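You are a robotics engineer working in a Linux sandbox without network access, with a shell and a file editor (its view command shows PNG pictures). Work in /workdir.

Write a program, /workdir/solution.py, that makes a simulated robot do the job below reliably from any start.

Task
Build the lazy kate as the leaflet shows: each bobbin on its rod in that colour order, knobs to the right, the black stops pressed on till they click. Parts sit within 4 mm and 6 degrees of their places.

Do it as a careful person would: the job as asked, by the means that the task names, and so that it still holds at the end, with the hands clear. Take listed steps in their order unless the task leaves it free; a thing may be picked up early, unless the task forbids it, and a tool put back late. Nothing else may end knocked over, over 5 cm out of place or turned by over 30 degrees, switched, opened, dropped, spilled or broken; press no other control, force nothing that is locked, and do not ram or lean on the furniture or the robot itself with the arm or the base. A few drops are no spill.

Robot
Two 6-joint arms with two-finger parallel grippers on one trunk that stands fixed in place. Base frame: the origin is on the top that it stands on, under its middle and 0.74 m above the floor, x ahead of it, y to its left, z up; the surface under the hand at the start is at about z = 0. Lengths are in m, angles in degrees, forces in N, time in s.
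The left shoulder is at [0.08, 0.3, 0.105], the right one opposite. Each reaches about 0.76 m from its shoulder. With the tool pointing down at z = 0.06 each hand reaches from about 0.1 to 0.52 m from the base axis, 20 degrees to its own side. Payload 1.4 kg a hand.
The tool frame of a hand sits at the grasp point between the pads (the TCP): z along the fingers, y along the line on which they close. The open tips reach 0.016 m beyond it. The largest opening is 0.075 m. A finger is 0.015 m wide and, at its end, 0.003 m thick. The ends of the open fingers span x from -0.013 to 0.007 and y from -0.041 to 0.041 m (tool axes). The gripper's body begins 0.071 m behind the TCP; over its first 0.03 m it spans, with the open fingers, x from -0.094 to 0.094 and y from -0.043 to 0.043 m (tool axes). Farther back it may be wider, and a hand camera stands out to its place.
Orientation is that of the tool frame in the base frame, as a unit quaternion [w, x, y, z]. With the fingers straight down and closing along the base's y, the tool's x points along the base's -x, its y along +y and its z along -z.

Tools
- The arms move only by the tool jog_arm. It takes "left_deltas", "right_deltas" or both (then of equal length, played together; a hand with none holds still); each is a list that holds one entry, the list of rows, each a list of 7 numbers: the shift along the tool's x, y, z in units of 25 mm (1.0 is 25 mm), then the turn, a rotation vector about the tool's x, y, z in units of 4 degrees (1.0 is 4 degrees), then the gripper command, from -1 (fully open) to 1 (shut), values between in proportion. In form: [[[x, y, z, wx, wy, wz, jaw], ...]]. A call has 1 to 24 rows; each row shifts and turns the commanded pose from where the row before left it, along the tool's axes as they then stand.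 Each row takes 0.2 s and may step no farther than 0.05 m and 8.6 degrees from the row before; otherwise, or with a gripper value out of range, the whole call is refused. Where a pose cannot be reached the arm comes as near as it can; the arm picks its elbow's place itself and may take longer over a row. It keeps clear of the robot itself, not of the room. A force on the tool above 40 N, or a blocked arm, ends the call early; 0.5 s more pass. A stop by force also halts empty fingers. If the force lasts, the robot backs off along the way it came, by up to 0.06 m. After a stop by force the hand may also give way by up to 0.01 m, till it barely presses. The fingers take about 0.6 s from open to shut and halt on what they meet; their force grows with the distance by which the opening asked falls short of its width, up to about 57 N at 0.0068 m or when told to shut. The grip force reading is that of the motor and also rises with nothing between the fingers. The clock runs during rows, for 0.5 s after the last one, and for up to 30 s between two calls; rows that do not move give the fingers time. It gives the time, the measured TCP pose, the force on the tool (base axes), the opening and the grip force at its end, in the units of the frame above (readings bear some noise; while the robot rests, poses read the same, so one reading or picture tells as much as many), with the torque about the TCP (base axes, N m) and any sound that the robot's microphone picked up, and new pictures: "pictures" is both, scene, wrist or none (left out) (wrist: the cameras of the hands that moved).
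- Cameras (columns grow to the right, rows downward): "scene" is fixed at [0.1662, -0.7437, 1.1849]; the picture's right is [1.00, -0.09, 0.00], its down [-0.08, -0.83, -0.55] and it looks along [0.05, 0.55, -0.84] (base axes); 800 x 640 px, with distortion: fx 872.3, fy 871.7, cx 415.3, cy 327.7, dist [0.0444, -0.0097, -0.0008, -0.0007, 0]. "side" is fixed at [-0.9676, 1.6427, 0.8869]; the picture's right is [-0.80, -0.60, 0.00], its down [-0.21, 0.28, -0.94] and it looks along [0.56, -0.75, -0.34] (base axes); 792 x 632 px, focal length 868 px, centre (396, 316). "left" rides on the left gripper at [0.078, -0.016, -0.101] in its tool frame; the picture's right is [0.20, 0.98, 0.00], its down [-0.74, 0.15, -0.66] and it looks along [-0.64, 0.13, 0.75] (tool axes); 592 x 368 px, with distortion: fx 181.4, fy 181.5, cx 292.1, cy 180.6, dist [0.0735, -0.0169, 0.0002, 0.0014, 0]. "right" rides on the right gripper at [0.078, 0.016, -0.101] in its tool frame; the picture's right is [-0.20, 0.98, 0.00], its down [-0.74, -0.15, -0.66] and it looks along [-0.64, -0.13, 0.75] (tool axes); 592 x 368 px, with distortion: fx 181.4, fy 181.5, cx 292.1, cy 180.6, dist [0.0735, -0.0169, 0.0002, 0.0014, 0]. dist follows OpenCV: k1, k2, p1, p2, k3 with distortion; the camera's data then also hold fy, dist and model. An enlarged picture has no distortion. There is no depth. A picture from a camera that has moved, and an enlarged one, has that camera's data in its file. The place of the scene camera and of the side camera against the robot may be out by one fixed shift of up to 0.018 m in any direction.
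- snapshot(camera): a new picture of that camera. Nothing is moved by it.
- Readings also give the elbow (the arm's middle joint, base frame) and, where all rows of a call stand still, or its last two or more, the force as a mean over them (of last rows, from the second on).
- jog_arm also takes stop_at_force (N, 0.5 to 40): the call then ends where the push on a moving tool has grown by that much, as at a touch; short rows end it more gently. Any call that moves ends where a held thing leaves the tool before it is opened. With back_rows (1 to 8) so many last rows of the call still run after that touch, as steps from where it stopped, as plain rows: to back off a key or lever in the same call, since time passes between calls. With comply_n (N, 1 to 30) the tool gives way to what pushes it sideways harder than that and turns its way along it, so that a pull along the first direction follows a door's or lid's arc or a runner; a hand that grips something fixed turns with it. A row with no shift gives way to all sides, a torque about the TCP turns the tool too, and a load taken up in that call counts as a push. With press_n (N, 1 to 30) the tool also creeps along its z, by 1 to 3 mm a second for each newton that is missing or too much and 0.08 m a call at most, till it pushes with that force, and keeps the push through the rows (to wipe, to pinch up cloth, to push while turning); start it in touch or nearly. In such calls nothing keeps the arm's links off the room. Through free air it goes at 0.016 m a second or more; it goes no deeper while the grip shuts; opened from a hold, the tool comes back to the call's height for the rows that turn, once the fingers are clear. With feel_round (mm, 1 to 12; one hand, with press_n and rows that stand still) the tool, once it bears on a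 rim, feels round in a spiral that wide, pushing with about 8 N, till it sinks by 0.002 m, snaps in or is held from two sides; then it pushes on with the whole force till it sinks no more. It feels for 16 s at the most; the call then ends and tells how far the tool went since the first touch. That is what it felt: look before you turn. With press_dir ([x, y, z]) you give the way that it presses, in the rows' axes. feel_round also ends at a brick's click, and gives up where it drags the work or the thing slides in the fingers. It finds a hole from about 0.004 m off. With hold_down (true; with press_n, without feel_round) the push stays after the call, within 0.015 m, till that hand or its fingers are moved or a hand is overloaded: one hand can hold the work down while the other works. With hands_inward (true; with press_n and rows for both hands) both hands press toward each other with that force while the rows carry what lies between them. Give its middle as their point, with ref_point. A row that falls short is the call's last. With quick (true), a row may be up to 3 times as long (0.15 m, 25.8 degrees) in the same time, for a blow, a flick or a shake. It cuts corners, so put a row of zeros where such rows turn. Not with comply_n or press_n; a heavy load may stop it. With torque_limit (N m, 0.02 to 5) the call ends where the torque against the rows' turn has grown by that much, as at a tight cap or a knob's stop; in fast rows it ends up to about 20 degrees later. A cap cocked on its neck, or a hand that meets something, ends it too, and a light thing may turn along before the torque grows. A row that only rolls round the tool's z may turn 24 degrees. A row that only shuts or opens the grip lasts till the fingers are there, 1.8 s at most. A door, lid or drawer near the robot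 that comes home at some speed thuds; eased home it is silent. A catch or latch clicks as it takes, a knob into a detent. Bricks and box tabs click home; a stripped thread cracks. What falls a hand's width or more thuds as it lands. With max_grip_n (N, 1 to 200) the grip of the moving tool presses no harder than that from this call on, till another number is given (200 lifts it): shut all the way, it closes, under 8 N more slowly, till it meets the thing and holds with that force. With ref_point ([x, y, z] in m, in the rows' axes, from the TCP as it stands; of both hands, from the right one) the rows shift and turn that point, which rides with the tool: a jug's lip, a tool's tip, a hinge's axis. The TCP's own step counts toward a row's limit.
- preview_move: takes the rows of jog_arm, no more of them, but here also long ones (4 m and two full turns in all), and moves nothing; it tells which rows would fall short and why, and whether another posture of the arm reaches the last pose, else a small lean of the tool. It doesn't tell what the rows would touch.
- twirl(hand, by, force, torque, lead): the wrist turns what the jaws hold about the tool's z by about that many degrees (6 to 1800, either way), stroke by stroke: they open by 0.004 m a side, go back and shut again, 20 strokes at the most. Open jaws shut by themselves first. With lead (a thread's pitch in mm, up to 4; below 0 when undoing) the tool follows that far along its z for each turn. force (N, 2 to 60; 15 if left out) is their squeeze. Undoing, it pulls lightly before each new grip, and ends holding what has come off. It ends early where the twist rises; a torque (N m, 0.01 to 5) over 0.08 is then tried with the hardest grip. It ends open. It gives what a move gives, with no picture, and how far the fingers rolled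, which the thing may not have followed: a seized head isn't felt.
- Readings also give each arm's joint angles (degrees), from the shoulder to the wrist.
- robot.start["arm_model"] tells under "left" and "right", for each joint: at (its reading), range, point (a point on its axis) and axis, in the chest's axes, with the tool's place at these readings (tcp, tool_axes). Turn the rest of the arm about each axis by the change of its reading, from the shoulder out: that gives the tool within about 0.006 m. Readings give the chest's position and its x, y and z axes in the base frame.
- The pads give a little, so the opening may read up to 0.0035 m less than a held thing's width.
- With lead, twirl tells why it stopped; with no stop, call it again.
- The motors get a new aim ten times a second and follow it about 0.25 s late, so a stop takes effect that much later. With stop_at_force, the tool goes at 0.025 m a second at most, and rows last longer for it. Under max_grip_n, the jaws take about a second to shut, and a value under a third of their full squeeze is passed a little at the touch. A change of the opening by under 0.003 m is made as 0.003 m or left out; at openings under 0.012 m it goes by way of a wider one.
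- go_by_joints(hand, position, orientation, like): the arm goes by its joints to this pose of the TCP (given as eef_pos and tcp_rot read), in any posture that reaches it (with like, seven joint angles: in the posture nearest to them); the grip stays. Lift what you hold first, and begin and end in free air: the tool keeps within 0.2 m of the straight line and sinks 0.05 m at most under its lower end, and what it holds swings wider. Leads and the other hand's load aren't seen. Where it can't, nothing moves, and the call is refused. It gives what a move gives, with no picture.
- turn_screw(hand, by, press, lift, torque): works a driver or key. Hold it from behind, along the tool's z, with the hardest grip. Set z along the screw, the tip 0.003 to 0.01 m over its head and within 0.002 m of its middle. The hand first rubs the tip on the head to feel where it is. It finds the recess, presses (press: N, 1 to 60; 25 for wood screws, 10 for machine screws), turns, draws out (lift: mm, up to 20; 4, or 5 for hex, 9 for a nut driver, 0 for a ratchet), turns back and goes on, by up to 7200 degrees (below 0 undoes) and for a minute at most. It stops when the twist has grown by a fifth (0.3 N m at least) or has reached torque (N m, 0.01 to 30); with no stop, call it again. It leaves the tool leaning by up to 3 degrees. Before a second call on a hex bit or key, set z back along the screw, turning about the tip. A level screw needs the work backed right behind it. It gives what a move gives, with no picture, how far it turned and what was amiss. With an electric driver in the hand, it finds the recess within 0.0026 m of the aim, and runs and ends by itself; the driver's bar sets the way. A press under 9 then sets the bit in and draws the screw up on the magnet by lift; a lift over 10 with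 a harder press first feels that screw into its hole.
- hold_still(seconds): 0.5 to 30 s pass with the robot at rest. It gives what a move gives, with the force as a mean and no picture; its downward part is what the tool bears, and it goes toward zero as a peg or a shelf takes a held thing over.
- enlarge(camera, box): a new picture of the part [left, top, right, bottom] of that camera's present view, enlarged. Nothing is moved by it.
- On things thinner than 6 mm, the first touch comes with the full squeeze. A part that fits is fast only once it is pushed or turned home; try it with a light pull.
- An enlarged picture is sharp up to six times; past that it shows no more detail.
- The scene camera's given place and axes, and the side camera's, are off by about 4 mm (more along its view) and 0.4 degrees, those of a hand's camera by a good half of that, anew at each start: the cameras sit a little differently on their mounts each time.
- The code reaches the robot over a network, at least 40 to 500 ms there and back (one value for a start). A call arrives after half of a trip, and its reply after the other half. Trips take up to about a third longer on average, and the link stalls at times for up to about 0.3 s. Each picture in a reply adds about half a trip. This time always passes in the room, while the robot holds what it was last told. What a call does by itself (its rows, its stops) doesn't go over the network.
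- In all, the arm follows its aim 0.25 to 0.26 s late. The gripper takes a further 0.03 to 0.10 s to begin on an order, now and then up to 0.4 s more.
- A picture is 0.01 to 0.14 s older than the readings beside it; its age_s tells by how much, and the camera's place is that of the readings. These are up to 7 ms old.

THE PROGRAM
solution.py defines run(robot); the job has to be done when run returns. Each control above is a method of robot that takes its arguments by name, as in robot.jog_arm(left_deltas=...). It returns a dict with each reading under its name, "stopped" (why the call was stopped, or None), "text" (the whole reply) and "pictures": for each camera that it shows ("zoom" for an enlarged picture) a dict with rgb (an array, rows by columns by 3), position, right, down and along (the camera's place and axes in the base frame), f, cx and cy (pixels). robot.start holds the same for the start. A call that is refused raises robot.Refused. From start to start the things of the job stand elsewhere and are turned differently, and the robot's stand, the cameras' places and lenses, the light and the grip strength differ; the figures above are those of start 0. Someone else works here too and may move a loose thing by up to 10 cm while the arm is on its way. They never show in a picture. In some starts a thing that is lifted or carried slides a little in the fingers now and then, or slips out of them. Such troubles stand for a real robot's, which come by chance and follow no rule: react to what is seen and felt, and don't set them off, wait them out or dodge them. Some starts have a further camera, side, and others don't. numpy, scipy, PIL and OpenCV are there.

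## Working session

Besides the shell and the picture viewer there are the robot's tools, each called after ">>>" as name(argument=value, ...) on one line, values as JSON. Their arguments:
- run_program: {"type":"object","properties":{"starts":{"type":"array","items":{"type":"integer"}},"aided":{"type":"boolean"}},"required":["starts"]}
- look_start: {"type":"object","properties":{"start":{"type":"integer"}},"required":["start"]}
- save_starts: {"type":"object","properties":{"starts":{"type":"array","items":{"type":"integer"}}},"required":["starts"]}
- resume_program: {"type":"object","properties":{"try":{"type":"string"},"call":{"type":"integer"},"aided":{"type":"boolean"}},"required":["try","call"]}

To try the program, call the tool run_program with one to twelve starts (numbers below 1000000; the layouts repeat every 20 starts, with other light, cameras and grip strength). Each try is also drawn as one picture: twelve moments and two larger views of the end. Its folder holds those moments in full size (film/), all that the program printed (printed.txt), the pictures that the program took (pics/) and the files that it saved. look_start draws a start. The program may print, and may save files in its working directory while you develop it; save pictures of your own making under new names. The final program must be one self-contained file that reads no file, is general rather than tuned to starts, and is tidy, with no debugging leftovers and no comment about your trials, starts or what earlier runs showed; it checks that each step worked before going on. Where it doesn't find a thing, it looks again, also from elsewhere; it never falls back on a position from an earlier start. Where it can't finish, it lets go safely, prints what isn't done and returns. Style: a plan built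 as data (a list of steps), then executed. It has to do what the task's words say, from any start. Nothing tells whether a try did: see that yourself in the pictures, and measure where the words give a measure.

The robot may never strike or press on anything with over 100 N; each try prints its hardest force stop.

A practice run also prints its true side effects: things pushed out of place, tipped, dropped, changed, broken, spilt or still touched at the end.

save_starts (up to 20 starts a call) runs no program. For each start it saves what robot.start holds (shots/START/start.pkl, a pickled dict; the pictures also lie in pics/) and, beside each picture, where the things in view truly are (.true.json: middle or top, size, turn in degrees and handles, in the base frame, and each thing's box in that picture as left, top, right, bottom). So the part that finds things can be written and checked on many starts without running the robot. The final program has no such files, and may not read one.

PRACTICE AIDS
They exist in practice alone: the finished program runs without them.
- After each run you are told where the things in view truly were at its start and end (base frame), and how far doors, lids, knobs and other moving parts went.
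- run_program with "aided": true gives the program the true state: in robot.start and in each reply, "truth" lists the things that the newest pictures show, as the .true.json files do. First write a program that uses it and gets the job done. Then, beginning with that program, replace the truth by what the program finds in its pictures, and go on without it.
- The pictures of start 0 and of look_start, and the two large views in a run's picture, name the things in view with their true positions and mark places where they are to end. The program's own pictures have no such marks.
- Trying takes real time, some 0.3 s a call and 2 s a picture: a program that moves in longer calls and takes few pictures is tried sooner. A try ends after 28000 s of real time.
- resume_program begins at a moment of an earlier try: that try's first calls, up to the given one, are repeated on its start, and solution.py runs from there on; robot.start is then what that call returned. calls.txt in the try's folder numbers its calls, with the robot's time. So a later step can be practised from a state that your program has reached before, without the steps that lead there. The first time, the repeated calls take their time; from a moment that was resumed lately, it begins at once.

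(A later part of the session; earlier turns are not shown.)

```bash
cd /workdir && cat src/a_geometry.py src/b_shapes.py src/c_parts.py
```

```text
import re
from collections import defaultdict, namedtuple
from contextlib import contextmanager, suppress
from dataclasses import dataclass
from functools import cached_property, lru_cache
from itertools import chain, product

import cv2
import numpy as np
from scipy.linalg import block_diag
from scipy.spatial import ConvexHull
from scipy.spatial.transform import Rotation

MM = 0.001
DEG = np.pi / 180
X, Y, Z = np.eye(3)
SIGNS = np.array(list(product((-1, 1), repeat=3)))


# ---------------------------------------------------------------- rigid motions

def rot(vector):
    return cv2.Rodrigues(np.asarray(vector, float))[0]


def rotvec(matrix):
    return Rotation.from_matrix(matrix[:3, :3]).as_rotvec()


def pose(position=(0, 0, 0), rotation=None):
    T = np.eye(4)
    T[:3, 3] = position
    if rotation is not None:
        T[:3, :3] = rotation
    return T


def shift(x=0.0, y=0.0, z=0.0):
    """A translation given in millimetres."""
    return pose(np.array([x, y, z]) * MM)


def turn(axis, degrees):
    return pose(rotation=rot(axis * degrees * DEG))


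def inv(T):
    return pose(-T[:3, :3].T @ T[:3, 3], T[:3, :3].T)


def apply(T, points):
    return np.asarray(points) @ T[:3, :3].T + T[:3, 3]


def unit(v):
    return v / (np.linalg.norm(v, axis=-1, keepdims=True) + 1e-12)


def skew(v):
    return np.cross(np.eye(3), v)


def adjoint(T):
    """Carries a twist (shift, turn) from the frame T into the frame that T is given in."""
    R = T[:3, :3]
    return np.block([[R, skew(T[:3, 3]) @ R], [np.zeros((3, 3)), R]])


def twist_pose(twist):
    return pose(twist[:3], rot(twist[3:]))


def pose_twist(T):
    return np.r_[T[:3, 3], rotvec(T)]


def spread(mm, degrees):
    """Standard deviations of a twist."""
    return np.r_[np.broadcast_to(mm, 3) * MM, np.broadcast_to(degrees, 3) * DEG]


def square(matrix):
    """The rotation that is nearest to a matrix of rounded numbers."""
    u, _, v = np.linalg.svd(matrix)
    return u @ v


def gap(A, B):
    """Millimetres and degrees between two poses."""
    return np.linalg.norm(A[:3, 3] - B[:3, 3]) / MM, np.linalg.norm(rotvec(A[:3, :3].T @ B[:3, :3])) / DEG


def blend(A, B, share):
    return pose(A[:3, 3] + share * (B[:3, 3] - A[:3, 3]), A[:3, :3] @ rot(share * rotvec(A[:3, :3].T @ B[:3, :3])))


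def glide(poses, mm, degrees):
    """The poses after the first, with others between them so that no step is longer than given."""
    steps = []
    for A, B in zip(poses, poses[1:]):
        count = max(int(np.ceil(max(np.divide(gap(A, B), (mm, degrees))) - 1e-6)), 1)
        steps += [blend(A, B, (k + 1) / count) for k in range(count)]
    return steps


def aim(yaw=0.0, lean_y=0.0, lean_x=0.0):
    """The tool pointing down, turned about the vertical, then with its fingers leaning towards +y and +x."""
    return turn(Y, -lean_x) @ turn(X, lean_y) @ turn(Z, yaw) @ turn(Y, 180)


def level(T):
    """The frame rolled about its y axis till its z axis is as upright as can be."""
    x = unit(np.cross(T[:3, 1], Z))
    return pose(T[:3, 3], np.c_[x, T[:3, 1], np.cross(x, T[:3, 1])])


# ---------------------------------------------------------------- shapes (sizes in millimetres)

COLOURS = {
    "mat": (75, 72, 75), "rail": (185, 140, 82), "base": (215, 148, 82), "board": (125, 74, 48),
    "flange": (205, 152, 92), "knob": (205, 135, 75), "steel": (175, 165, 150), "stop": (50, 47, 49),
    "post": (110, 62, 38), "brass": (200, 145, 55), "finger": (70, 67, 65),
    "red": (195, 28, 22), "teal": (70, 145, 112), "yellow": (235, 168, 25),
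}
SCREEN, AIR = "screen", "air"


def tone(rgb):
    """Log brightness and two log colour ratios: their steps don't depend on gain or colour cast."""
    log = np.log(np.asarray(rgb, np.float32) + 12)
    r, g, b = log[..., 0], log[..., 1], log[..., 2]
    return np.stack([(r + g + b) / 3, r - g, g - b], -1)


def circle(centre, axis, radius, count):
    a = np.roll(axis, 1)
    angle = np.linspace(0, 2 * np.pi, count, endpoint=False)[:, None]
    radial = np.cos(angle) * a + np.sin(angle) * np.cross(axis, a)
    return centre + radius * radial, radial


class Shape:
    """Convex solids, which hide things and give colours, and the edges that show in a picture."""

    def __init__(self):
        self.solids, self.edges, self.tubes, self.hoops, self.triangles = [], [], [], [], []

    def solid(self, corners, material):
        corners = np.asarray(corners, float) * MM
        hull = ConvexHull(corners)
        self.triangles += list(corners[hull.simplices])
        planes = np.unique(hull.equations.round(6), axis=0)
        centre = (corners.min(0) + corners.max(0)) / 2
        self.solids.append((planes, centre, np.linalg.norm(corners - centre, axis=1).max(), material))
        return self

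    def line(self, a, b, hollow=(0, 0, 0)):
        """A straight edge; `hollow` points to the side on which a recess lies."""
        a, b = np.asarray(a, float), np.asarray(b, float)
        length = np.linalg.norm(b - a)
        count = max(int(round(length)), 2)
        points = a + (np.arange(count)[:, None] + 0.5) / count * (b - a)
        self.edges.append(np.c_[points * MM, np.tile(np.r_[(b - a) / count, hollow] * MM, (count, 1))])
        return self

    def ring(self, centre, axis, radius, hollow=False):
        points, radial = circle(np.asarray(centre, float), axis, radius, 96)
        steps = np.cross(axis, radial) * radius * 2 * np.pi / 96
        self.edges.append(np.c_[points, steps, -radial * hollow] * MM)
        return self

    def box(self, centre, size, material, edges=True):
        corners = np.asarray(centre) + SIGNS * np.asarray(size) / 2
        for i in range(8):
            for bit in (1, 2, 4):
                if edges and not i & bit:
                    self.line(corners[i], corners[i | bit])
        return self.solid(corners, material)

    def lathe(self, axis, profile, material, rings=None):
        """A convex turned solid; the profile lists (place along the axis, radius)."""
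        for i in range(len(profile)) if rings is None else rings:
            self.ring(axis * profile[i][0], axis, profile[i][1])
        vague = 0.7 * MM if material == "steel" else 0
        self.tubes += [(axis, *np.array([*a, *b]) * MM, vague) for a, b in zip(profile, profile[1:])]
        return self.solid(np.vstack([circle(axis * h, axis, r, 24)[0] for h, r in profile]), material)

    def hoop(self, centre, axis, radius, wire, material):
        points, radial = circle(np.asarray(centre, float), axis, radius, 32)
        self.hoops.append((points * MM, np.cross(axis, radial) * radius * np.pi / 16 * MM, wire * MM))
        sections = [[p + wire * side for side in (r, -r, axis, -axis)] for p, r in zip(points[::4], radial[::4])]
        for a, b in zip(sections, sections[1:] + sections[:1]):
            self.solid(a + b, material)
        return self

    @cached_property
    def skin(self):
        """Points all over the surface, a few millimetres apart."""
        points = []
        for a, b, c in self.triangles:
            count = int(max(np.linalg.norm([a - b, b - c, c - a], axis=1)) / (4 * MM)) + 1
            u, v = (w[..., None] / count for w in np.triu_indices(count + 1))
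            points.append(a + u * (b - a) + (1 - v) * (c - a))
        points = np.vstack(points)
        return points[np.unique(np.round(points / (4 * MM)), axis=0, return_index=True)[1]]

    def distance(self, points, T, limit):
        """How near points come to the solids at the pose T, up to a limit; below zero inside them."""
        middle = points.mean(0)
        extent = np.abs(points - middle).max() * np.sqrt(3)
        middle, local = apply(inv(T), middle), None
        for planes, centre, radius, _ in self.solids:
            if np.max(planes[:, :3] @ middle + planes[:, 3]) < extent + limit:
                local = apply(inv(T), points) if local is None else local
                near = local[np.sum((local - centre) ** 2, 1) < (radius + max(limit, 0)) ** 2]
                if len(near):
                    limit = min(limit, (planes[:, :3] @ near.T + planes[:, 3:]).max(0).min())
        return limit

    def outline(self, eye):
        """For an eye in the shape's frame, rows of: a point, the step along the edge, the side of a recess, and
        the shift by which the rim of shiny metal may seem to lie elsewhere."""
        rows = list(self.edges)
        for axis, h0, r0, h1, r1, vague in self.tubes:
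            across = eye - axis * (eye @ axis)
            cos = (r0 + (r1 - r0) / (h1 - h0) * (eye @ axis - h0)) / (np.linalg.norm(across) + 1e-9)
            if abs(cos) < 0.99:
                count = max(int(round(2 * abs(h1 - h0) / MM)), 2)
                share = (np.arange(count)[:, None] + 0.5) / count
                for side in (-1, 1):
                    radial = cos * unit(across) + side * np.sqrt(1 - cos * cos) * np.cross(axis, unit(across))
                    a, b = axis * h0 + r0 * radial, axis * h1 + r1 * radial
                    rows.append(np.c_[a + share * (b - a), np.tile(np.r_[(b - a) / count, 0, 0, 0, vague * radial], (count, 1))])
        for points, steps, wire in self.hoops:
            rows += [np.c_[points + side * unit(np.cross(steps, eye - points)), steps] for side in (-wire, wire)]
        return np.vstack([np.pad(block, ((0, 0), (0, 12 - block.shape[1]))) for block in rows])

    def hits(self, eye, rays):
        """For each solid that some rays may meet: those rays, where they enter it and its core, and the face."""
        for planes, centre, radius, material in self.solids:
            along = rays @ (centre - eye)
            gap2 = np.sum((centre - eye) ** 2)
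            near = np.flatnonzero((gap2 - along ** 2 < radius ** 2) & (along > -radius))
            if material == AIR or not len(near):
                continue
            rate = rays[near] @ planes[:, :3].T
            rate[np.abs(rate) < 1e-9] = 1e-9
            height = planes[:, :3] @ eye + planes[:, 3]
            entries = []
            for skin in (0.3 * MM, 0.0):
                t = -(height + skin) / rate
                inward = np.where(rate < 0, t, -np.inf)
                first = inward.max(1)
                entries.append(np.where((first < np.where(rate > 0, t, np.inf).min(1)) & (first > 0), first, np.inf))
            yield near, entries[1], entries[0], planes[inward.argmax(1), :3], material


# ---------------------------------------------------------------- the parts and the gripper

MAT_TOP, BASE_TOP = 8, 10
SLOT_X, SLOT_Y, SLOT_FLOOR = 12, 51, -2
POST_X, POST_FLOOR = -107, -5.5
HOLE_PITCH, HOLE_Z = 68, 12
ROD_TIP = 141


def base_shape():
    shape = Shape().box((0, 0, -0.1), (248, 144, 19.8), "base").ring((POST_X, 0, 9.8), Z, 6.3, True)
    for y in (-SLOT_Y, SLOT_Y):
        for s in (-1, 1):
            shape.line((SLOT_X - 100.3, y + s * 6.3, 9.8), (SLOT_X + 100.3, y + s * 6.3, 9.8), -s * Y)
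            shape.line((SLOT_X + s * 100.3, y - 6.3, 9.8), (SLOT_X + s * 100.3, y + 6.3, 9.8), -s * X)
    return shape


def board_shape():
    shape = Shape().box((0, 0, -0.1), (199.8, 12, 61.8), "board")
    for x in (-HOLE_PITCH, 0, HOLE_PITCH):
        for y in (-6, 6):
            shape.ring((x, y, HOLE_Z), Y, 3.4, True)
    return shape


def bobbin_shape(colour):
    shape = Shape().lathe(Y, [(-37.4, 20), (-22.5, 22), (22.5, 22), (37.4, 20)], colour, (0, 3))
    for s in (-1, 1):
        shape.lathe(Y, [(s * 37.4, 27), (s * 41.6, 27), (s * 42.6, 26)], "flange", (0, 2))
        shape.ring((0, s * 42.6, 0), Y, 4.1, True)
    return shape


def rod_shape():
    """Its origin is the middle of the knob."""
    shape = Shape().lathe(Y, [(-12, 8), (-9, 11), (9, 11), (12, 9)], "knob")
    return shape.lathe(Y, [(12, 3), (ROD_TIP - 4.8, 3), (ROD_TIP, 0.4)], "steel", (0, 2))


def stop_shape():
    return Shape().lathe(Y, [(-9.6, 11), (5.6, 11), (9.6, 8)], "stop").ring((0, -9.6, 0), Y, 2.8, True)


def post_shape():
    """Its origin is the middle of the foot."""
    shape = Shape().lathe(Z, [(0, 4.9), (1, 5.9), (67.5, 5.9), (68.5, 4.9)], "post", (1, 2))
    return shape.hoop((0, 0, 77.5), X, 8.8, 1.3, "brass")


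def tray_shape():
    """The mat with the cradles that the parts come in; its origin is on the table."""
    shape = Shape().box((2, 0, 5), (282, 851, 6), "mat", False).box((2, 0, 3.5), (290, 860, 7), "rail", False)

    def cradle(x, y, size):
        shape.box((x, y, MAT_TOP + size[2] / 2), size, "rail")

    for s in (-1, 1):
        shape.line((2 + s * 141, -420, MAT_TOP), (2 + s * 141, 420, MAT_TOP))
        shape.line((-135, s * 425.5, MAT_TOP), (139, s * 425.5, MAT_TOP))
        for x in (-87.8, 2.2, 92.2):
            cradle(x + s * 21, 165, (5.8, 92, 4.2))
        for x in (-97.8, -42.8, 12.2):
            cradle(x + s * 10.5, 265, (3.8, 20, 2.2))
        for y in (335, 395):
            cradle(2, y + s * 10.4, (120, 7, 11.1))
    cradle(92, 265, (31.7, 31.7, 17.3))
    cradle(2, -261.7, (194, 8, 19.3))
    cradle(2, -377.8, (194, 8, 11.3))
    return shape


# Cross sections of a finger: height, front, back, inner face, outer face.
FINGER = [(16, 7, -5.2, 0, 3), (-10.5, 7.35, -29, 1, 7.5), (-40, 7.75, -55, 2, 19.2),
          (-48, 8, -72, 2.3, 23), (-55, 8, -96, 2.5, 23), (-65, 8, -96, 3, 23)]


@lru_cache(maxsize=64)
def gripper_shape(opening):
    shape = Shape()
    for s in (-1, 1):
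        sections = [[(x, s * (opening / 2 + y), z) for x in (front, back) for y in (inner, outer)]
                    for z, front, back, inner, outer in FINGER]
        for lower, upper in zip(sections, sections[1:]):
            shape.solid(lower + upper, "finger")
        tip, bend, root = sections[:3]
        for a, b in ((tip[1], bend[1]), (bend[1], root[1]), (tip[0], tip[1]), (tip[0], tip[2]), (tip[2], bend[2])):
            shape.line(a, b)
    shape.box((-43, 0, -72), (110, max(92, opening + 46), 28), SCREEN, False)
    shape.box((-44, 0, -140), (62, 62, 110), SCREEN, False)
    return shape.box((30, 0, -122), (90, 46, 16), SCREEN, False).box((86, 0, -110), (30, 64, 30), SCREEN, False)


def link_shape(joints):
    """The upper arm, the forearm and the wrist: the room to leave them, and the core that hides things."""
    shape, ball = Shape(), np.vstack([np.eye(3), -np.eye(3), SIGNS / np.sqrt(3)])
    for radii, material in (((55, 100, 60, 50, 35), AIR), ((45, 55, 35, 30, 30), SCREEN)):
        balls = [joint / MM + radius * ball for joint, radius in zip(joints[1:], radii)]
        for a, b in zip(balls, balls[1:]):
            shape.solid(np.vstack([a, b]), material)
    return shape


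def surroundings_shape():
    """Room that is left to the things round the tray."""
    shape = Shape().solid([(x, y, z) for x, z in ((150, 0), (275, 270), (400, 0)) for y in (-350, 350)], AIR)
    return shape.box((0, 565, 55), (400, 200, 110), AIR, False).box((0, -565, 33), (400, 200, 66), AIR, False)
```

```bash
cd /workdir && cat hook.py build.py x3.py off.py t1.py sh2.py lg.sh stats.sh; ls
```

```text
# ================================================================ development only
import pickle as _pk, time as _time, os as _os, sys as _sys, types as _types, glob as _glob
np.set_printoptions(precision=1, suppress=True, linewidth=220)
_S = dict(n=0, t=0, t0=_time.time(), fit=0)
def log(*a): _flush(None); print(*a, file=open("log.txt", "a"))
def tw(T): return pose_twist(T) / spread(1, 1)
_TRUTH = {}
def _watch(r):
    """Aided runs: keep the truth, and note loose things that are seen at a new place."""
    j = _S.get("job")
    if r.get("truth"): _TRUTH[_S["n"]] = r["truth"]
    for t in r.get("truth") or []:
        c = np.array(t.get("centre", t.get("top", (0, 0, 0))), float)
        if j is None or not any(w in t["name"] for w in ("bobbin", "side board", "stop", "post", "kate base")): continue
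        mine = [p for p in j.parts.values() if p.name.split()[-1] == t["name"].split()[-1]]
        d = min(np.linalg.norm(p.corners().mean(0) - c) for p in mine); seen = _S.setdefault("seen", [])
        if d > 0.02 and not any(n == t["name"] and np.linalg.norm(c - o) < 0.01 for n, o in seen):
            seen.append((t["name"], c)); log("TRUTH", _S["n"], round(d / MM), t["name"], c / MM, t.get("turn"))
class _Proxy:
    def __init__(s, r): s._r = r; s.start = r.start; s.Refused = r.Refused
    def __getattr__(s, k):
        f = getattr(s._r, k)
        def g(**kw):
            _S["n"] += 1
            r = f(**kw)
            if k in ("snapshot", "enlarge"): _watch(r)
            return r
        return g
_call = Rig.call
_REC = []
def _flush(self):
    if "pending" not in _S: return
    n, kw, r, rows = _S.pop("pending")
    o = f"#{n} t={r['time']} " + " ".join(f"{k}={v}" for k, v in kw.items() if "deltas" not in k) + (f" STOP[{r['stopped'][:150]}]" if r["stopped"] else "")
    for h, T, reading, joints, force, opening in rows:
        d = np.r_[(reading[:3, 3] - h.command[:3, 3]) / MM, rotvec(reading[:3, :3] @ h.command[:3, :3].T) / DEG]
        o += f" | {h.name[0]}{len(kw.get(h.name + '_deltas', [[]])[0])} at {T[:3, 3] / MM} off {d} F {force} w {opening:.1f}"
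        _REC.append(dict(n=n, side=h.name, command=h.command, reading=reading, joints=joints, force=force, torque=r[h.name + "_torque"]))
    skip = ("time", "left_", "right_", "chest", "stopped", "left joints", "right joints")
    print(o, *["<" + l[:420] + ">" for l in r["text"].split("\n") if l and not l.startswith(skip)], file=open("log.txt", "a"))
def _logged(self, tool, **kw):
    _flush(self)
    r = _call(self, tool, **kw); _S["t"] = r["time"]; _S["job"] = self
    _S["pending"] = (_S["n"], kw, r, [(h, h.T, h.reading, h.joints, h.force, h.opening) for h in self.hands if h.name + "_deltas" in kw or kw.get("hand") == h.name])
    return r
Rig.call = _logged
_fit = World.fit
def _drawn(self, views, things):
    t = _time.process_time(); sup = _fit(self, views, things); _S["fit"] += 1; t = _time.process_time() - t
    _os.makedirs("fit", exist_ok=True)
    for k, (m, _, _) in enumerate(self.sights if sup.counts else []):
        im = m.view.rgb.copy(); uv, _ = m.linearise(self); off, odds = m.candidates(uv, 3); ok = ((np.abs(off) < 1) & (odds > 0)).any(1)
        for p, o in zip(np.round(uv).astype(int), ok):
            if 0 <= p[0] < im.shape[1] and 0 <= p[1] < im.shape[0]: im[p[1], p[0]] = (0, 255, 0) if o else (255, 0, 255)
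        cv2.imwrite(f"fit/{_S['n']:03d}_{k}{m.view.camera.name}{'' if len(things) > 1 else '_r'}.png", im[:, :, ::-1])
    log(f"#{_S['n']} fit {t:.1f}s surprise {self.surprise:.1f} " + " ".join(f"{''.join(w[:3] for w in n.name.split())}:" + ",".join(f"{a}/{b}" for a, b in c if b) for n, c in sup.counts.items() if sum(b for _, b in c) > 15 and (sup.share(n) < 0.7 or n.parent is not None and n.parent.name != 'tray' or n.name == 'base')))
    return sup
World.fit = _drawn
_look = Handler.look
def _kept(self, *shots, **kw):
    _os.makedirs("looks", exist_ok=True); _pk.dump(dict(_state(self, ""), cameras=[s[0].name for s in shots]), open(f"looks/look_{_S['n'] + len(shots):03d}.pkl", "wb"))
    _look(self, *shots, **kw)
Handler.look = _kept
def _state(job, tag):
    return dict(clicked={k: p.clicked for k, p in job.parts.items()}, n=_S["n"], t=_S["t"], cov=job.world.cov, placing={k: (p.placing, p.grasp, p.lay) for k, p in job.parts.items()}, nodes=[(n.name, n.memento(), None if n.parent is None else job.world.nodes.index(n.parent)) for n in job.world.nodes],
                 hands=[(h.command, h.asked_opening, None if h.held is None else job.world.nodes.index(h.held), h.mount) for h in job.hands], tag=tag,
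                 extra={k: v for k, v in vars(job).items() if k in ("clicked", "hands_ready")})
def checkpoint(job, tag=""):
    _flush(None); _pk.dump(_REC, open("rec.pkl", "wb")); _pk.dump(_TRUTH, open("truth.pkl", "wb"))
    _pk.dump(_state(job, tag), open(f"state_{_S['n']:03d}.pkl", "wb")); log(f"=== checkpoint {_S['n']} {tag} t={_S['t']} real={_time.time() - _S['t0']:.0f}")
def revive(robot):
    """A Job as it was at the call from which this try resumes."""
    run, n = open("/workdir/resume.txt").read().split()
    state = _pk.load(open(f"/workdir/runs/{run}/state_{int(n):03d}.pkl", "rb"))
    now = robot.start; robot.start = _pk.load(open(f"/workdir/runs/{run}/start.pkl", "rb")); _pk.dump(robot.start, open("start.pkl", "wb"))
    job = Job(robot); N = job.world.nodes
    for h in job.hands: h.read(now if "left_eef_pos" in now else robot.hold_still(seconds=0.5)); h.links.shape = link_shape(h.chain(h.joints)[2])
    for node, (name, m, p) in zip(N, state["nodes"]): node.parent = None if p is None else N[p]; node.restore(m)
    for h, (c, o, held, mount) in zip(job.hands, state["hands"]): h.command, h.asked_opening, h.held, h.mount = c, o, None if held is None else N[held], mount
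    for k, p in state.get("placing", {}).items(): job.parts[k].placing, job.parts[k].grasp, job.parts[k].lay = p
    for k, c in state.get("clicked", {}).items(): job.parts[k].clicked = c
    job.world.cov = state["cov"]; vars(job).update(state["extra"]); _S["n"] = state["n"]
    return job, state["tag"]
def begin(robot):
    robot = _Proxy(robot)
    if robot.start.get("time", 1) > 0.5 or "arm_model" not in robot.start: return revive(robot)
    _pk.dump({k: v for k, v in robot.start.items()}, open("start.pkl", "wb"))
    return Job(robot), None
import sys,glob,re
src=''.join(open(f).read() for f in sorted(glob.glob('/workdir/src/*.py')))
if len(sys.argv)>1: src+=open('/workdir/hook.py').read()+open(sys.argv[1]).read()
else: src=''.join(l for l in src.splitlines(True) if not re.match(r'\s*log\(',l) and not l.rstrip().endswith('# dev'))
open('/workdir/solution.py','w').write(src); compile(src,'solution.py','exec')
def run(robot):
    import traceback
    j, tag = begin(robot)
    first = 0 if tag is None else int(tag.split()[0]) + 1
    for k, step in enumerate(PLAN):
        if k < first: continue
        try:
            if j.carry_out(step):
                checkpoint(j, f"{k - 1} failed"); j.give_up(); print("NOT DONE from", step.label); _flush(None); return
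        except Exception as e:
            log("FAILED", k, traceback.format_exc()); print("failed", k, e); checkpoint(j, f"{k - 1} crashed"); return
        checkpoint(j, f"{k} {step.label}")
    print("built")
"""offline: a Job at a checkpoint, with the pictures of given calls"""
import sys,pickle,json,glob,os,types,numpy as np,cv2,time
exec(''.join(open(f).read() for f in sorted(glob.glob('/workdir/src/*.py'))))
np.set_printoptions(precision=1,suppress=True,linewidth=200)
log=print
def tw(T): return pose_twist(T)/spread(1,1)
def load_picture(path):
    p=json.load(open(path[:-4]+'.json')); p['rgb']=cv2.imread(path)[:,:,::-1].copy(); return p
def pic_of(run,call):
    calls=[l.split() for l in open(f'runs/{run}/calls.txt')]
    k=[int(c[0]) for c in calls if c[3] in('snapshot','enlarge')].index(call)
    return load_picture([f for f in sorted(glob.glob(f'runs/{run}/pics/*.png')) if '/000_' not in f][k])
def job_at(run,n,call=None,file='state'):
    R=types.SimpleNamespace(start=pickle.load(open(f'runs/{run}/start.pkl','rb')),Refused=KeyError); j=Job(R); N=j.world.nodes
    st=pickle.load(open(f'runs/{run}/{file}_{n:03d}.pkl','rb')); rec=pickle.load(open(f'runs/{run}/rec.pkl','rb'))
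    for node,(name,m,p) in zip(N,st['nodes']): node.parent=None if p is None else N[p]; node.restore(m)
    for h,(c,o,held,mount) in zip(j.hands,st['hands']):
        h.command,h.asked_opening,h.held,h.mount=c,o,None if held is None else N[held],mount
        r=[r for r in rec if r['side']==h.name and r['n']<=(call or n)][-1]
        h.reading,h.joints=r['reading'],r['joints']; h.opening=h.held.kind.width-2 if h.held else o; h.shape=gripper_shape(h.opening)
        h.twists=np.c_[h.chain(h.joints+h.errors[:6])[1],np.eye(6)]; h.restore(h.errors); h.links.shape=link_shape(h.chain(h.joints)[2])
    for k,p in st['placing'].items(): j.parts[k].placing,j.parts[k].grasp,j.parts[k].lay=p
    j.world.cov=st['cov']; return j
def feed(j,run,calls):
    it=iter(calls)
    def f(camera,**kw):
        p=pic_of(run,next(it)); return dict(pictures={camera:p,'zoom':p})
    j.robot.snapshot=j.robot.enlarge=f
def overlay(j,path):
    ims=[]
    for v in j.views:
        m=Marks(j.world,v,j.things,4,2); im=v.rgb.copy()
        uv,_=m.linearise(j.world); off,odds=m.candidates(uv,3); ok=((np.abs(off)<1)&(odds>0)).any(1)
        for p,o in zip(np.round(uv).astype(int),ok):
            if 0<=p[0]<im.shape[1] and 0<=p[1]<im.shape[0]: im[p[1],p[0]]=(0,255,0) if o else (255,0,255)
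        ims.append(im[:368,:592])
    return np.hstack(ims)
exec(open('off.py').read())
out=[]
for run,n,calls in(('014_start61',97,(96,97)),('014_start74',109,(108,109))):
    j=job_at(run,n); feed(j,run,calls); rod=j.parts['far rod']; t=time.time()
    j.look((j.left.camera,),(j.right.camera,)); print(run,j.support.counts[rod],j.tip(rod),gap(inv(rod.local),rod.grasp),tw(rod.grasp@rod.local),time.time()-t); out.append(overlay(j,None))
cv2.imwrite('view/s.png',np.vstack(out)[:,:,::-1])
import sys
from sheet import sheet
d='/workdir/runs/'+sys.argv[1]+'/fit/'
sheet([d+n+'.png' for n in sys.argv[3:]],'/workdir/view/s.png',int(sys.argv[2]))
#!/bin/bash
# lg.sh run from to : compact log between two call numbers
awk -v a=$2 -v b=$3 '/^#/{n=substr($1,2)+0} n>=a && n<=b' runs/$1/log.txt | grep -v ^TRUTH | sed -e 's/ t=[0-9.]*//; s/  */ /g; s/\[ /[/g; s/ \]/]/g' | cut -c1-${4:-150}
#!/bin/bash
for d in "$@"; do L=$d/log.txt; echo "$(basename $d) lineups $(grep -c '^line up' $L) second $(grep -c '^second' $L) between $(grep -c '^between' $L) postdips $(grep -c '^dipped \[' $L) refit $(grep -c '^REFIT' $L) setb $(grep -c '^SETBACK' $L) short $(grep -c 'out of reach' $L) heard $(grep -o 'heard: [a-z ]*' $L | sort | uniq -c | tr -s ' \n' ' ') Fmax $(grep -o 'F \[[^]]*\]' $L | tr -d 'F[]' | awk '{m=sqrt($1*$1+$2*$2+$3*$3); if(m>M)M=m} END{printf "%.0f",M}')"; done
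__pycache__
build.py
cal1.py
cal2.py
cal3.py
cal4.py
cams.pkl
common.py
dev.py
dev2.py
dims.json
exp_lib.py
f1.txt
f2.txt
fake.py
hook.py
kin0.py
lg.sh
off.py
pics
resume.txt
runs
sh2.py
shares.py
sheet.py
shots
skimage_free.py
solution.py
src
src_v1
src_v14
start0
stats.sh
t1.py
t2.py
t3.py
t4.py
t5.py
t6.py
t7.py
truth_all.txt
view
x1.py
x2.py
x3.py
x4.py
x5.py
```

```bash
cd /workdir && sed -n 305,351p src/d_vision.py; sed -n 1,12p src/e_arms.py; cat shares.py fake.py
```

```text
                peaks = np.flatnonzero(grid == cv2.dilate(grid, np.ones((5, 5))))
                found += [(score[i], pose(offsets[i]) @ turned) for i in peaks[np.argsort(-score[peaks])[:count]]]
        first.local = kept
        return sorted(found, key=lambda pair: -pair[0])[:count]

    def _gather(self, sights, state, covariance, reach):
        """Random search, narrowing step by step, for the state with the best edge odds."""
        images = [cv2.GaussianBlur(m.view.smooth, (0, 0), reach / 2.5) for m, _, _ in sights]
        flat = np.vstack([J.reshape(-1, len(state)) for _, _, J in sights])
        root = np.linalg.cholesky(covariance)
        _, gains, directions = np.linalg.svd(flat @ root, full_matrices=False)
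        axes = root @ directions[gains > 0.5 * np.sqrt(len(flat) / 2)].T if gains[0] > 0.5 * np.sqrt(len(flat) / 2) else root @ directions[:1].T
        trials = self.random.normal(size=(900, axes.shape[1])) * 1.2
        trials[0] = 0
        for _ in range(7):
            score = -0.5 * np.sum((state + trials @ axes.T) ** 2, 1) * 4
            for (marks, uv, J), image in zip(sights, images):
                moved = uv[:, None] + np.einsum("nij,tj->nti", J @ axes, trials, optimize=True)
                score += np.maximum(marks.odds(moved, reach, image), -0.5).sum(0)
            elite = trials[np.argsort(-score)[:24]]
            parents = elite[self.random.integers(0, 24, (3, 300))]
            parents[0] = elite[(24 * self.random.random(300) ** 2).astype(int)]
            trials = np.vstack([elite, parents[0] + 0.4 * (parents[1] - parents[2])
                                + 0.02 * self.random.normal(size=parents[0].shape)])
        narrow = flat.T @ flat / (len(flat) * (reach / 4) ** 2)
        return state + axes @ elite[0], np.linalg.inv(np.eye(len(state)) + narrow)

    @staticmethod
    def _settle(sights, state, widths):
        """Least squares on the nearest fitting edges, with a narrowing tolerance; also tells which marks fit."""
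        found = [m.candidates(uv, np.ceil(3 * widths[0])) for m, uv, _ in sights]
        offsets, odds = (np.vstack(a) for a in zip(*found))
        J = np.c_[np.vstack([np.einsum("ni,nij->nj", m.normal, jacobian) for m, _, jacobian in sights]),
                  block_diag(*(m.vague[:, None] for m, _, _ in sights))]
        count = len(state)
        origin = state = np.pad(state, (0, len(sights)))
        for width in widths:
            misses = offsets - (J @ (state - origin))[:, None]
            belief = np.exp(np.minimum(odds, 2.5) - 0.5 * (misses / width) ** 2)
            belief /= belief.sum(1, keepdims=True) + 1
            weight = belief.sum(1)
            goal = (belief * offsets).sum(1) / (weight + 1e-9) + J @ origin
            trust = weight / (EDGE_NOISE * width / widths[-1]) ** 2
            covariance = np.linalg.inv(np.eye(len(state)) + J.T @ (J * trust[:, None]))
            state = covariance @ (J.T @ (trust * goal))
        fitting = np.split(weight > 0.4, np.cumsum([len(m) for m, _, _ in sights])[:-1])
        return state[:count], covariance[:count, :count], fitting


# ---------------------------------------------------------------- the arms

JOINTS = [0, 1, 3, 4, 5, 6]
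JOINT_DOUBT = np.array([1, 1, 1.2, 2.5, 2.2, 2.2]) * DEG
STIFFNESS = np.array([290, 290, 290, 13.5, 13.5, 13.5])  # N m per radian
PLAY = spread(1.0, 0.35)
FULL_OPENING = 75


class Hand(Node):
import re,glob,sys,collections,numpy as np
D=collections.defaultdict(list)
for f in sorted(sum((glob.glob(f'runs/{a}*/log.txt') for a in sys.argv[1:]),[])):
    step=0
    for l in open(f):
        if l.startswith('=== check'): step=int(l.split()[3])+1
        m=re.match(r'(approach|check|line up|started|on tip|threaded|second hole)( [a-z ]+?)? ?[\[\d].*?(\[\(.*\)\])\s*$',l) or re.match(r'(approach)( [a-z ]+?) (\[\(.*\)\])',l)
        if m:
            c=eval(m.group(3)); least=max([15]+[.25*t for _,t in c]); s=[a/b for a,b in c if b>=least]
            kind=(m.group(2) or '').split()[-1:] 
            D[(m.group(1),*kind,'boards' if step<3 else 'rods' if step<12 else 'stops' if step<15 else 'post' if step==15 else 'final')].append((max(s,default=np.nan),min(s,default=np.nan),f.split('/')[1][9:]))
for k,v in sorted(D.items()):
    a=np.array([x[:2] for x in v]); o=np.argsort(a[:,0])[:3]
    print(k,len(v),'nan',np.isnan(a[:,0]).sum(),'best-view: med %.2f low'%np.nanmedian(a[:,0]),[('%.2f'%v[i][0],v[i][2]) for i in o],'worst-view: med %.2f min %.2f'%(np.nanmedian(a[:,1]),np.nanmin(a[:,1])))
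"kinematic stand-in: checks reach and clearance of the whole plan"
from dev import *; import common
exec(''.join(open(f).read() for f in sorted(glob.glob('/workdir/src/*.py'))))
np.set_printoptions(precision=0,suppress=True,linewidth=200)
log=lambda *a: r.notes.append(a[:2]) if a[0]=='threaded' else 0; checkpoint=lambda *a: None
class Fake:
    class Refused(Exception): pass
    def __init__(s,i): s.start=common.start(i); s.state=dict(s.start); s.t=0; s.worst={}; s.n=0; s.pics=0
    def jog_arm(s,**kw):
        j=s.job; s.n+=1; T={h:h.reading for h in j.hands if h.name+'_deltas' in kw}; N=len(kw[list(T)[0].name+'_deltas'][0]); s.t+=0.7+0.2*N; kept={h:h.local for h in j.hands}
        for k in range(N):
            for h in T:
                r=np.array(kw[h.name+'_deltas'][0][k]); assert np.linalg.norm(r[:3])<=2 and np.linalg.norm(r[3:6])*4<=8.6,r
                T[h]=T[h]@twist_pose(r[:6]*spread(25,4)); h.local=T[h]
            for h in T:
                w=(1-kw[h.name+'_deltas'][0][k][6])*37.5
                if w<1: w=h.held.kind.width if h.held else min(j.parts.values(),key=lambda p: np.linalg.norm(p.T[:3,3]-h.T[:3,3])+(p.kind is BASE)).kind.width
                s.state[h.name+'_grip_width']=w*MM; held,h.held=h.held,None
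                near=[p for p in j.parts.values() if np.linalg.norm(p.T[:3,3]-h.T[:3,3])<0.06 and w<=(p.kind.width or 0)+1]
                c=j.clearance(h,T[h],[held]+near,w); h.held=held
                if c<-1.5 and c<s.worst.get(h.name,[0,99])[1]-2:
                    P=apply(T[h],gripper_shape(round(w)).skin); s.notes.append((s.n,h.name,[(n.name,round(d)) for n in j.world.nodes if n.shape is not None and n not in [h,h.links,held]+near for d in [n.shape.distance(P,n.T,0)/MM] if d<-1]))
                o=s.worst.setdefault(h.name,[99,99]); o[0]=min(o[0],h.slack(T[h])); o[1]=min(o[1],c)
        for h in T:
            q=np.zeros(7); q[JOINTS]=np.degrees(h.solve(T[h])); x,y,z,w=Rotation.from_matrix(T[h][:3,:3]).as_quat()
            s.state.update({h.name+'_eef_pos':T[h][:3,3],h.name+'_tcp_rot':[w,x,y,z],h.name+'_joint angles':q})
        return dict(s.state,stopped=None,text='')
_plan=Job.plan_grasp
def plan(self,hand,part,st):
    g,a,b=_plan(self,hand,part,st); k=part.kind; idx=lambda L,T:[i for i,U in enumerate(L) if U is T][0]
    self.robot.notes.append(f"{part.name}:g{idx(k.grasps,g)},{idx(k.turns,a)},{idx(k.turns,b)}"); return g,a,b
Job.plan_grasp=plan
def good(things):
    S=Support()
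    for t in things: S.counts[t]=[(90,100)]
    return S
def look(self,*shots,**k): self.robot.pics+=len(shots); self.support=good(self.things)
_push=Hand.pushing
def push(self,T,f,p):
    if 19<np.linalg.norm(f)<21 or abs(f[2])>5: r.notes.append(('push slack',self.name,round(self.slack(_push(self,T,f,p)))))
    if np.linalg.norm(f)>19: self.held.clicked=True
    return T
Hand.pushing=push
Job.check=lambda *a,**k: None
Job.look=look
for i in map(int,sys.argv[1:]):
    r=Fake(i); j=r.job=Job(r); b=[t for t in common.truth(i) if t['name']=='lazy kate base'][0]['centre']; print('start',i,b)
    j.world.search=lambda *a: [(1,pose([b[0],b[1],0]))]; j.world.fit=lambda *a: good(j.things)
    for st in PLAN:
        t=time.time(); r.worst={}; r.notes=[]
        try: st.action(j,*[j.parts[n] for n in st.parts])
        except Setback as e: print('   SETBACK',e,r.notes); break
        print('  ',st.action.__name__,r.notes,{k:np.array(v) for k,v in r.worst.items()},'cpu %.1f'%(time.time()-t),'sim %.0f calls %d pics %d'%(r.t,r.n,r.pics))
```

```bash
cd /workdir && ./stats.sh runs/015_*; grep -h -n "^started\|SETBACK" runs/015_*/log.txt | cut -c1-170
```

```text
015_start101 lineups 8 second 1 between 1 postdips 0 refit 1 setb 5 short 0 heard  Fmax 14
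015_start102 lineups 28 second 3 between 3 postdips 1 refit 2 setb 0 short 0 heard  3 heard: snap  Fmax 21
015_start103 lineups 27 second 3 between 3 postdips 2 refit 5 setb 0 short 0 heard  3 heard: snap  Fmax 21
015_start104 lineups 27 second 3 between 3 postdips 3 refit 0 setb 2 short 0 heard  3 heard: snap  Fmax 19
015_start105 lineups 20 second 3 between 3 postdips 1 refit 1 setb 0 short 0 heard  3 heard: snap  Fmax 19
015_start106 lineups 24 second 3 between 3 postdips 1 refit 3 setb 0 short 0 heard  3 heard: snap  Fmax 19
015_start107 lineups 22 second 3 between 3 postdips 1 refit 3 setb 3 short 0 heard  3 heard: snap  Fmax 21
015_start108 lineups 21 second 3 between 3 postdips 1 refit 1 setb 0 short 0 heard  3 heard: snap  Fmax 19
015_start109 lineups 32 second 3 between 5 postdips 1 refit 7 setb 4 short 0 heard  3 heard: snap  Fmax 18
015_start34 lineups 28 second 3 between 3 postdips 1 refit 4 setb 5 short 0 heard  3 heard: snap  Fmax 22
015_start61 lineups 24 second 3 between 3 postdips 2 refit 2 setb 0 short 0 heard  3 heard: snap  Fmax 19
015_start74 lineups 29 second 3 between 3 postdips 1 refit 3 setb 1 short 0 heard  3 heard: snap  Fmax 21
142:started [ -0.5 -48.7   1. ] [   0.  -120.7    1.7   -0.3   -0.     0.2] [(140, 153), (114, 127)]
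189:SETBACK push the far rod home the teal bobbin isn't seen in its place
196:SETBACK push the far rod home the teal bobbin isn't seen in its place
203:SETBACK push the far rod home the teal bobbin isn't seen in its place
210:SETBACK push the far rod home the teal bobbin isn't seen in its place
217:SETBACK push the far rod home the teal bobbin isn't seen in its place
151:started [ -1.  -48.2   0.2] [   0.3 -120.2    0.5   -0.1   -0.     0.5] [(125, 149), (73, 94)]
228:started [ -0.4 -47.   -0.1] [   0.7 -119.     0.2   -0.1   -0.     0.4] [(121, 149), (72, 89)]
307:started [ -0.8 -48.3   0.1] [  -0.5 -120.3    0.     0.     0.     0.1] [(96, 152), (58, 82)]
157:started [ -0.  -47.4   1.7] [   0.  -119.4    0.2    0.6    0.     0. ] [(115, 149), (128, 145)]
233:started [  0.1 -49.2  -0.5] [  -0.5 -121.2    0.4   -0.4    0.    -0.2] [(131, 151), (80, 88)]
314:started [ -0.8 -48.3  -0.3] [  -0.5 -120.3   -0.5    0.1    0.     0.1] [(118, 151), (61, 77)]
116:started [ -2.5 -54.2  -3.1] [  -2.5 -126.2   -0.7   -1.     0.    -0. ] [(125, 150), (74, 90)]
117:SETBACK start the far rod the far rod didn't enter the right board
128:started [ -0.5 -54.5  -3.1] [  -1.  -126.4   -0.6   -1.     0.    -0.2] [(132, 151), (75, 90)]
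129:SETBACK start the far rod the far rod didn't enter the right board
139:started [  0.9 -47.    2.2] [   1.8 -119.     0.8    0.6    0.     0.4] [(114, 149), (80, 96)]
214:started [ -0.6 -48.8  -0.3] [   0.1 -120.8   -0.7    0.2    0.     0.3] [(120, 151), (76, 90)]
314:started [ -1.1 -48.8   0.9] [  -0.1 -120.8    0.8    0.     0.     0.4] [(91, 153), (67, 80)]
123:started [  0.2 -47.4   1.1] [   0.1 -119.4    0.4    0.3   -0.    -0. ] [(125, 149), (80, 95)]
202:started [  0.3 -48.2  -0. ] [  -0.4 -120.2    0.6   -0.2    0.    -0.3] [(122, 150), (79, 90)]
282:started [ -0.8 -47.    0.3] [  -0.8 -119.     0.2    0.    -0.    -0. ] [(104, 149), (64, 80)]
126:started [ -0.3 -48.9   1. ] [  -0.2 -120.9    0.6    0.2    0.     0. ] [(141, 151), (120, 134)]
207:started [  0.1 -47.6  -0.6] [   0.5 -119.6    0.5   -0.4   -0.     0.1] [(135, 151), (78, 87)]
306:started [ -1.  -47.8   0.6] [  -0.7 -119.8    0.8   -0.1   -0.     0.1] [(128, 149), (59, 71)]
138:started [  1.9 -54.7  -3.9] [   0.8 -126.7   -0.3   -1.5    0.    -0.4] [(127, 149), (69, 88)]
139:SETBACK start the far rod the far rod didn't enter the right board
155:started [ -0.6 -54.6  -3.2] [  -0.9 -126.5    0.3   -1.4    0.    -0.1] [(125, 149), (75, 90)]
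156:SETBACK start the far rod the far rod didn't enter the right board
168:started [  0.6 -54.7  -2.9] [  -0.1 -126.6   -0.7   -0.9    0.    -0.3] [(124, 148), (69, 88)]
169:SETBACK start the far rod the far rod didn't enter the right board
180:started [ -0.6 -46.3   2.4] [  -0.6 -118.3    0.5    0.8   -0.    -0. ] [(113, 149), (76, 96)]
252:started [ -0.5 -47.8   1.3] [   0.5 -119.8   -0.5    0.7    0.     0.4] [(132, 150), (68, 92)]
332:started [ -1.  -47.4   1.4] [  -1.1 -119.4   -0.     0.6   -0.    -0. ] [(115, 150), (63, 83)]
114:started [ -0.6 -48.4  -0.5] [  -0.6 -120.4    0.2   -0.3    0.    -0. ] [(132, 148), (76, 92)]
193:started [ -0.6 -49.6   0.7] [  -0.8 -121.6    1.4   -0.3    0.    -0.1] [(130, 150), (71, 87)]
275:started [ -1.7 -46.6   0.9] [  -0.2 -118.5    0.8    0.1    0.     0.6] [(117, 150), (52, 81)]
151:started [ -0.7 -54.6  -4.2] [  -1.8 -126.6   -1.1   -1.2    0.    -0.4] [(124, 151), (72, 92)]
152:SETBACK start the far rod the far rod didn't enter the right board
166:started [  1.  -54.6  -3.8] [  -0.5 -126.5   -0.7   -1.3    0.    -0.6] [(126, 154), (70, 95)]
167:SETBACK start the far rod the far rod didn't enter the right board
186:started [ -1.1 -48.    1.3] [  -0.5 -120.     0.8    0.2    0.     0.3] [(123, 153), (80, 105)]
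263:started [ -0.5 -48.4   0.7] [  -0.4 -120.3   -0.6    0.5    0.     0.1] [(107, 154), (62, 91)]
340:started [ -2.  -48.8   1.3] [  -1.3 -120.8    0.3    0.4    0.     0.3] [(107, 152), (49, 82)]
373:SETBACK thread the red bobbin the near rod didn't enter the red bobbin
395:started [ -1.3 -46.6   1.9] [  -1.2 -118.6    1.2    0.3    0.     0. ] [(109, 151), (54, 81)]
426:SETBACK thread the red bobbin the near rod didn't enter the red bobbin
448:started [ -1.3 -48.4   1.4] [  -0.8 -120.4    0.8    0.2    0.     0.2] [(112, 150), (52, 81)]
181:started [  0.1 -48.5   1.2] [   0.4 -120.5    0.7    0.2    0.     0.1] [(127, 153), (122, 136)]
268:started [  0.1 -45.1   0.8] [   0.1 -117.1    1.1   -0.1    0.    -0. ] [(123, 152), (88, 97)]
377:started [  0.1 -48.8   1.1] [   0.9 -120.8    0.7    0.1    0.     0.3] [(125, 150), (77, 85)]
705:SETBACK look the kate over the post isn't seen in its place
728:SETBACK look the kate over the post isn't seen in its place
750:SETBACK look the kate over the post isn't seen in its place
773:SETBACK look the kate over the post isn't seen in its place
794:SETBACK look the kate over the post isn't seen in its place
116:started [ -0.7 -49.4  -0.3] [  -0.9 -121.4   -0.3    0.    -0.    -0.1] [(134, 147), (118, 135)]
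196:started [ -0.6 -49.4  -0.4] [  -0.2 -121.4   -0.5    0.     0.     0.2] [(136, 149), (76, 85)]
285:started [ -0.5 -48.4   0.9] [  -1.  -120.4    0.7    0.1   -0.    -0.2] [(138, 152), (69, 81)]
39:SETBACK stand the right board in its slot the right board didn't find its slot
137:started [  0.  -49.1  -0.7] [  -0.6 -121.1    0.1   -0.3    0.    -0.2] [(132, 149), (125, 141)]
226:started [ -1.1 -48.6  -1.1] [  -1.4 -120.6   -0.9   -0.1    0.    -0.1] [(121, 144), (90, 98)]
317:started [ -0.3 -50.3   0.2] [   0.2 -122.3   -0.1    0.1    0.     0.2] [(120, 146), (79, 87)]
```

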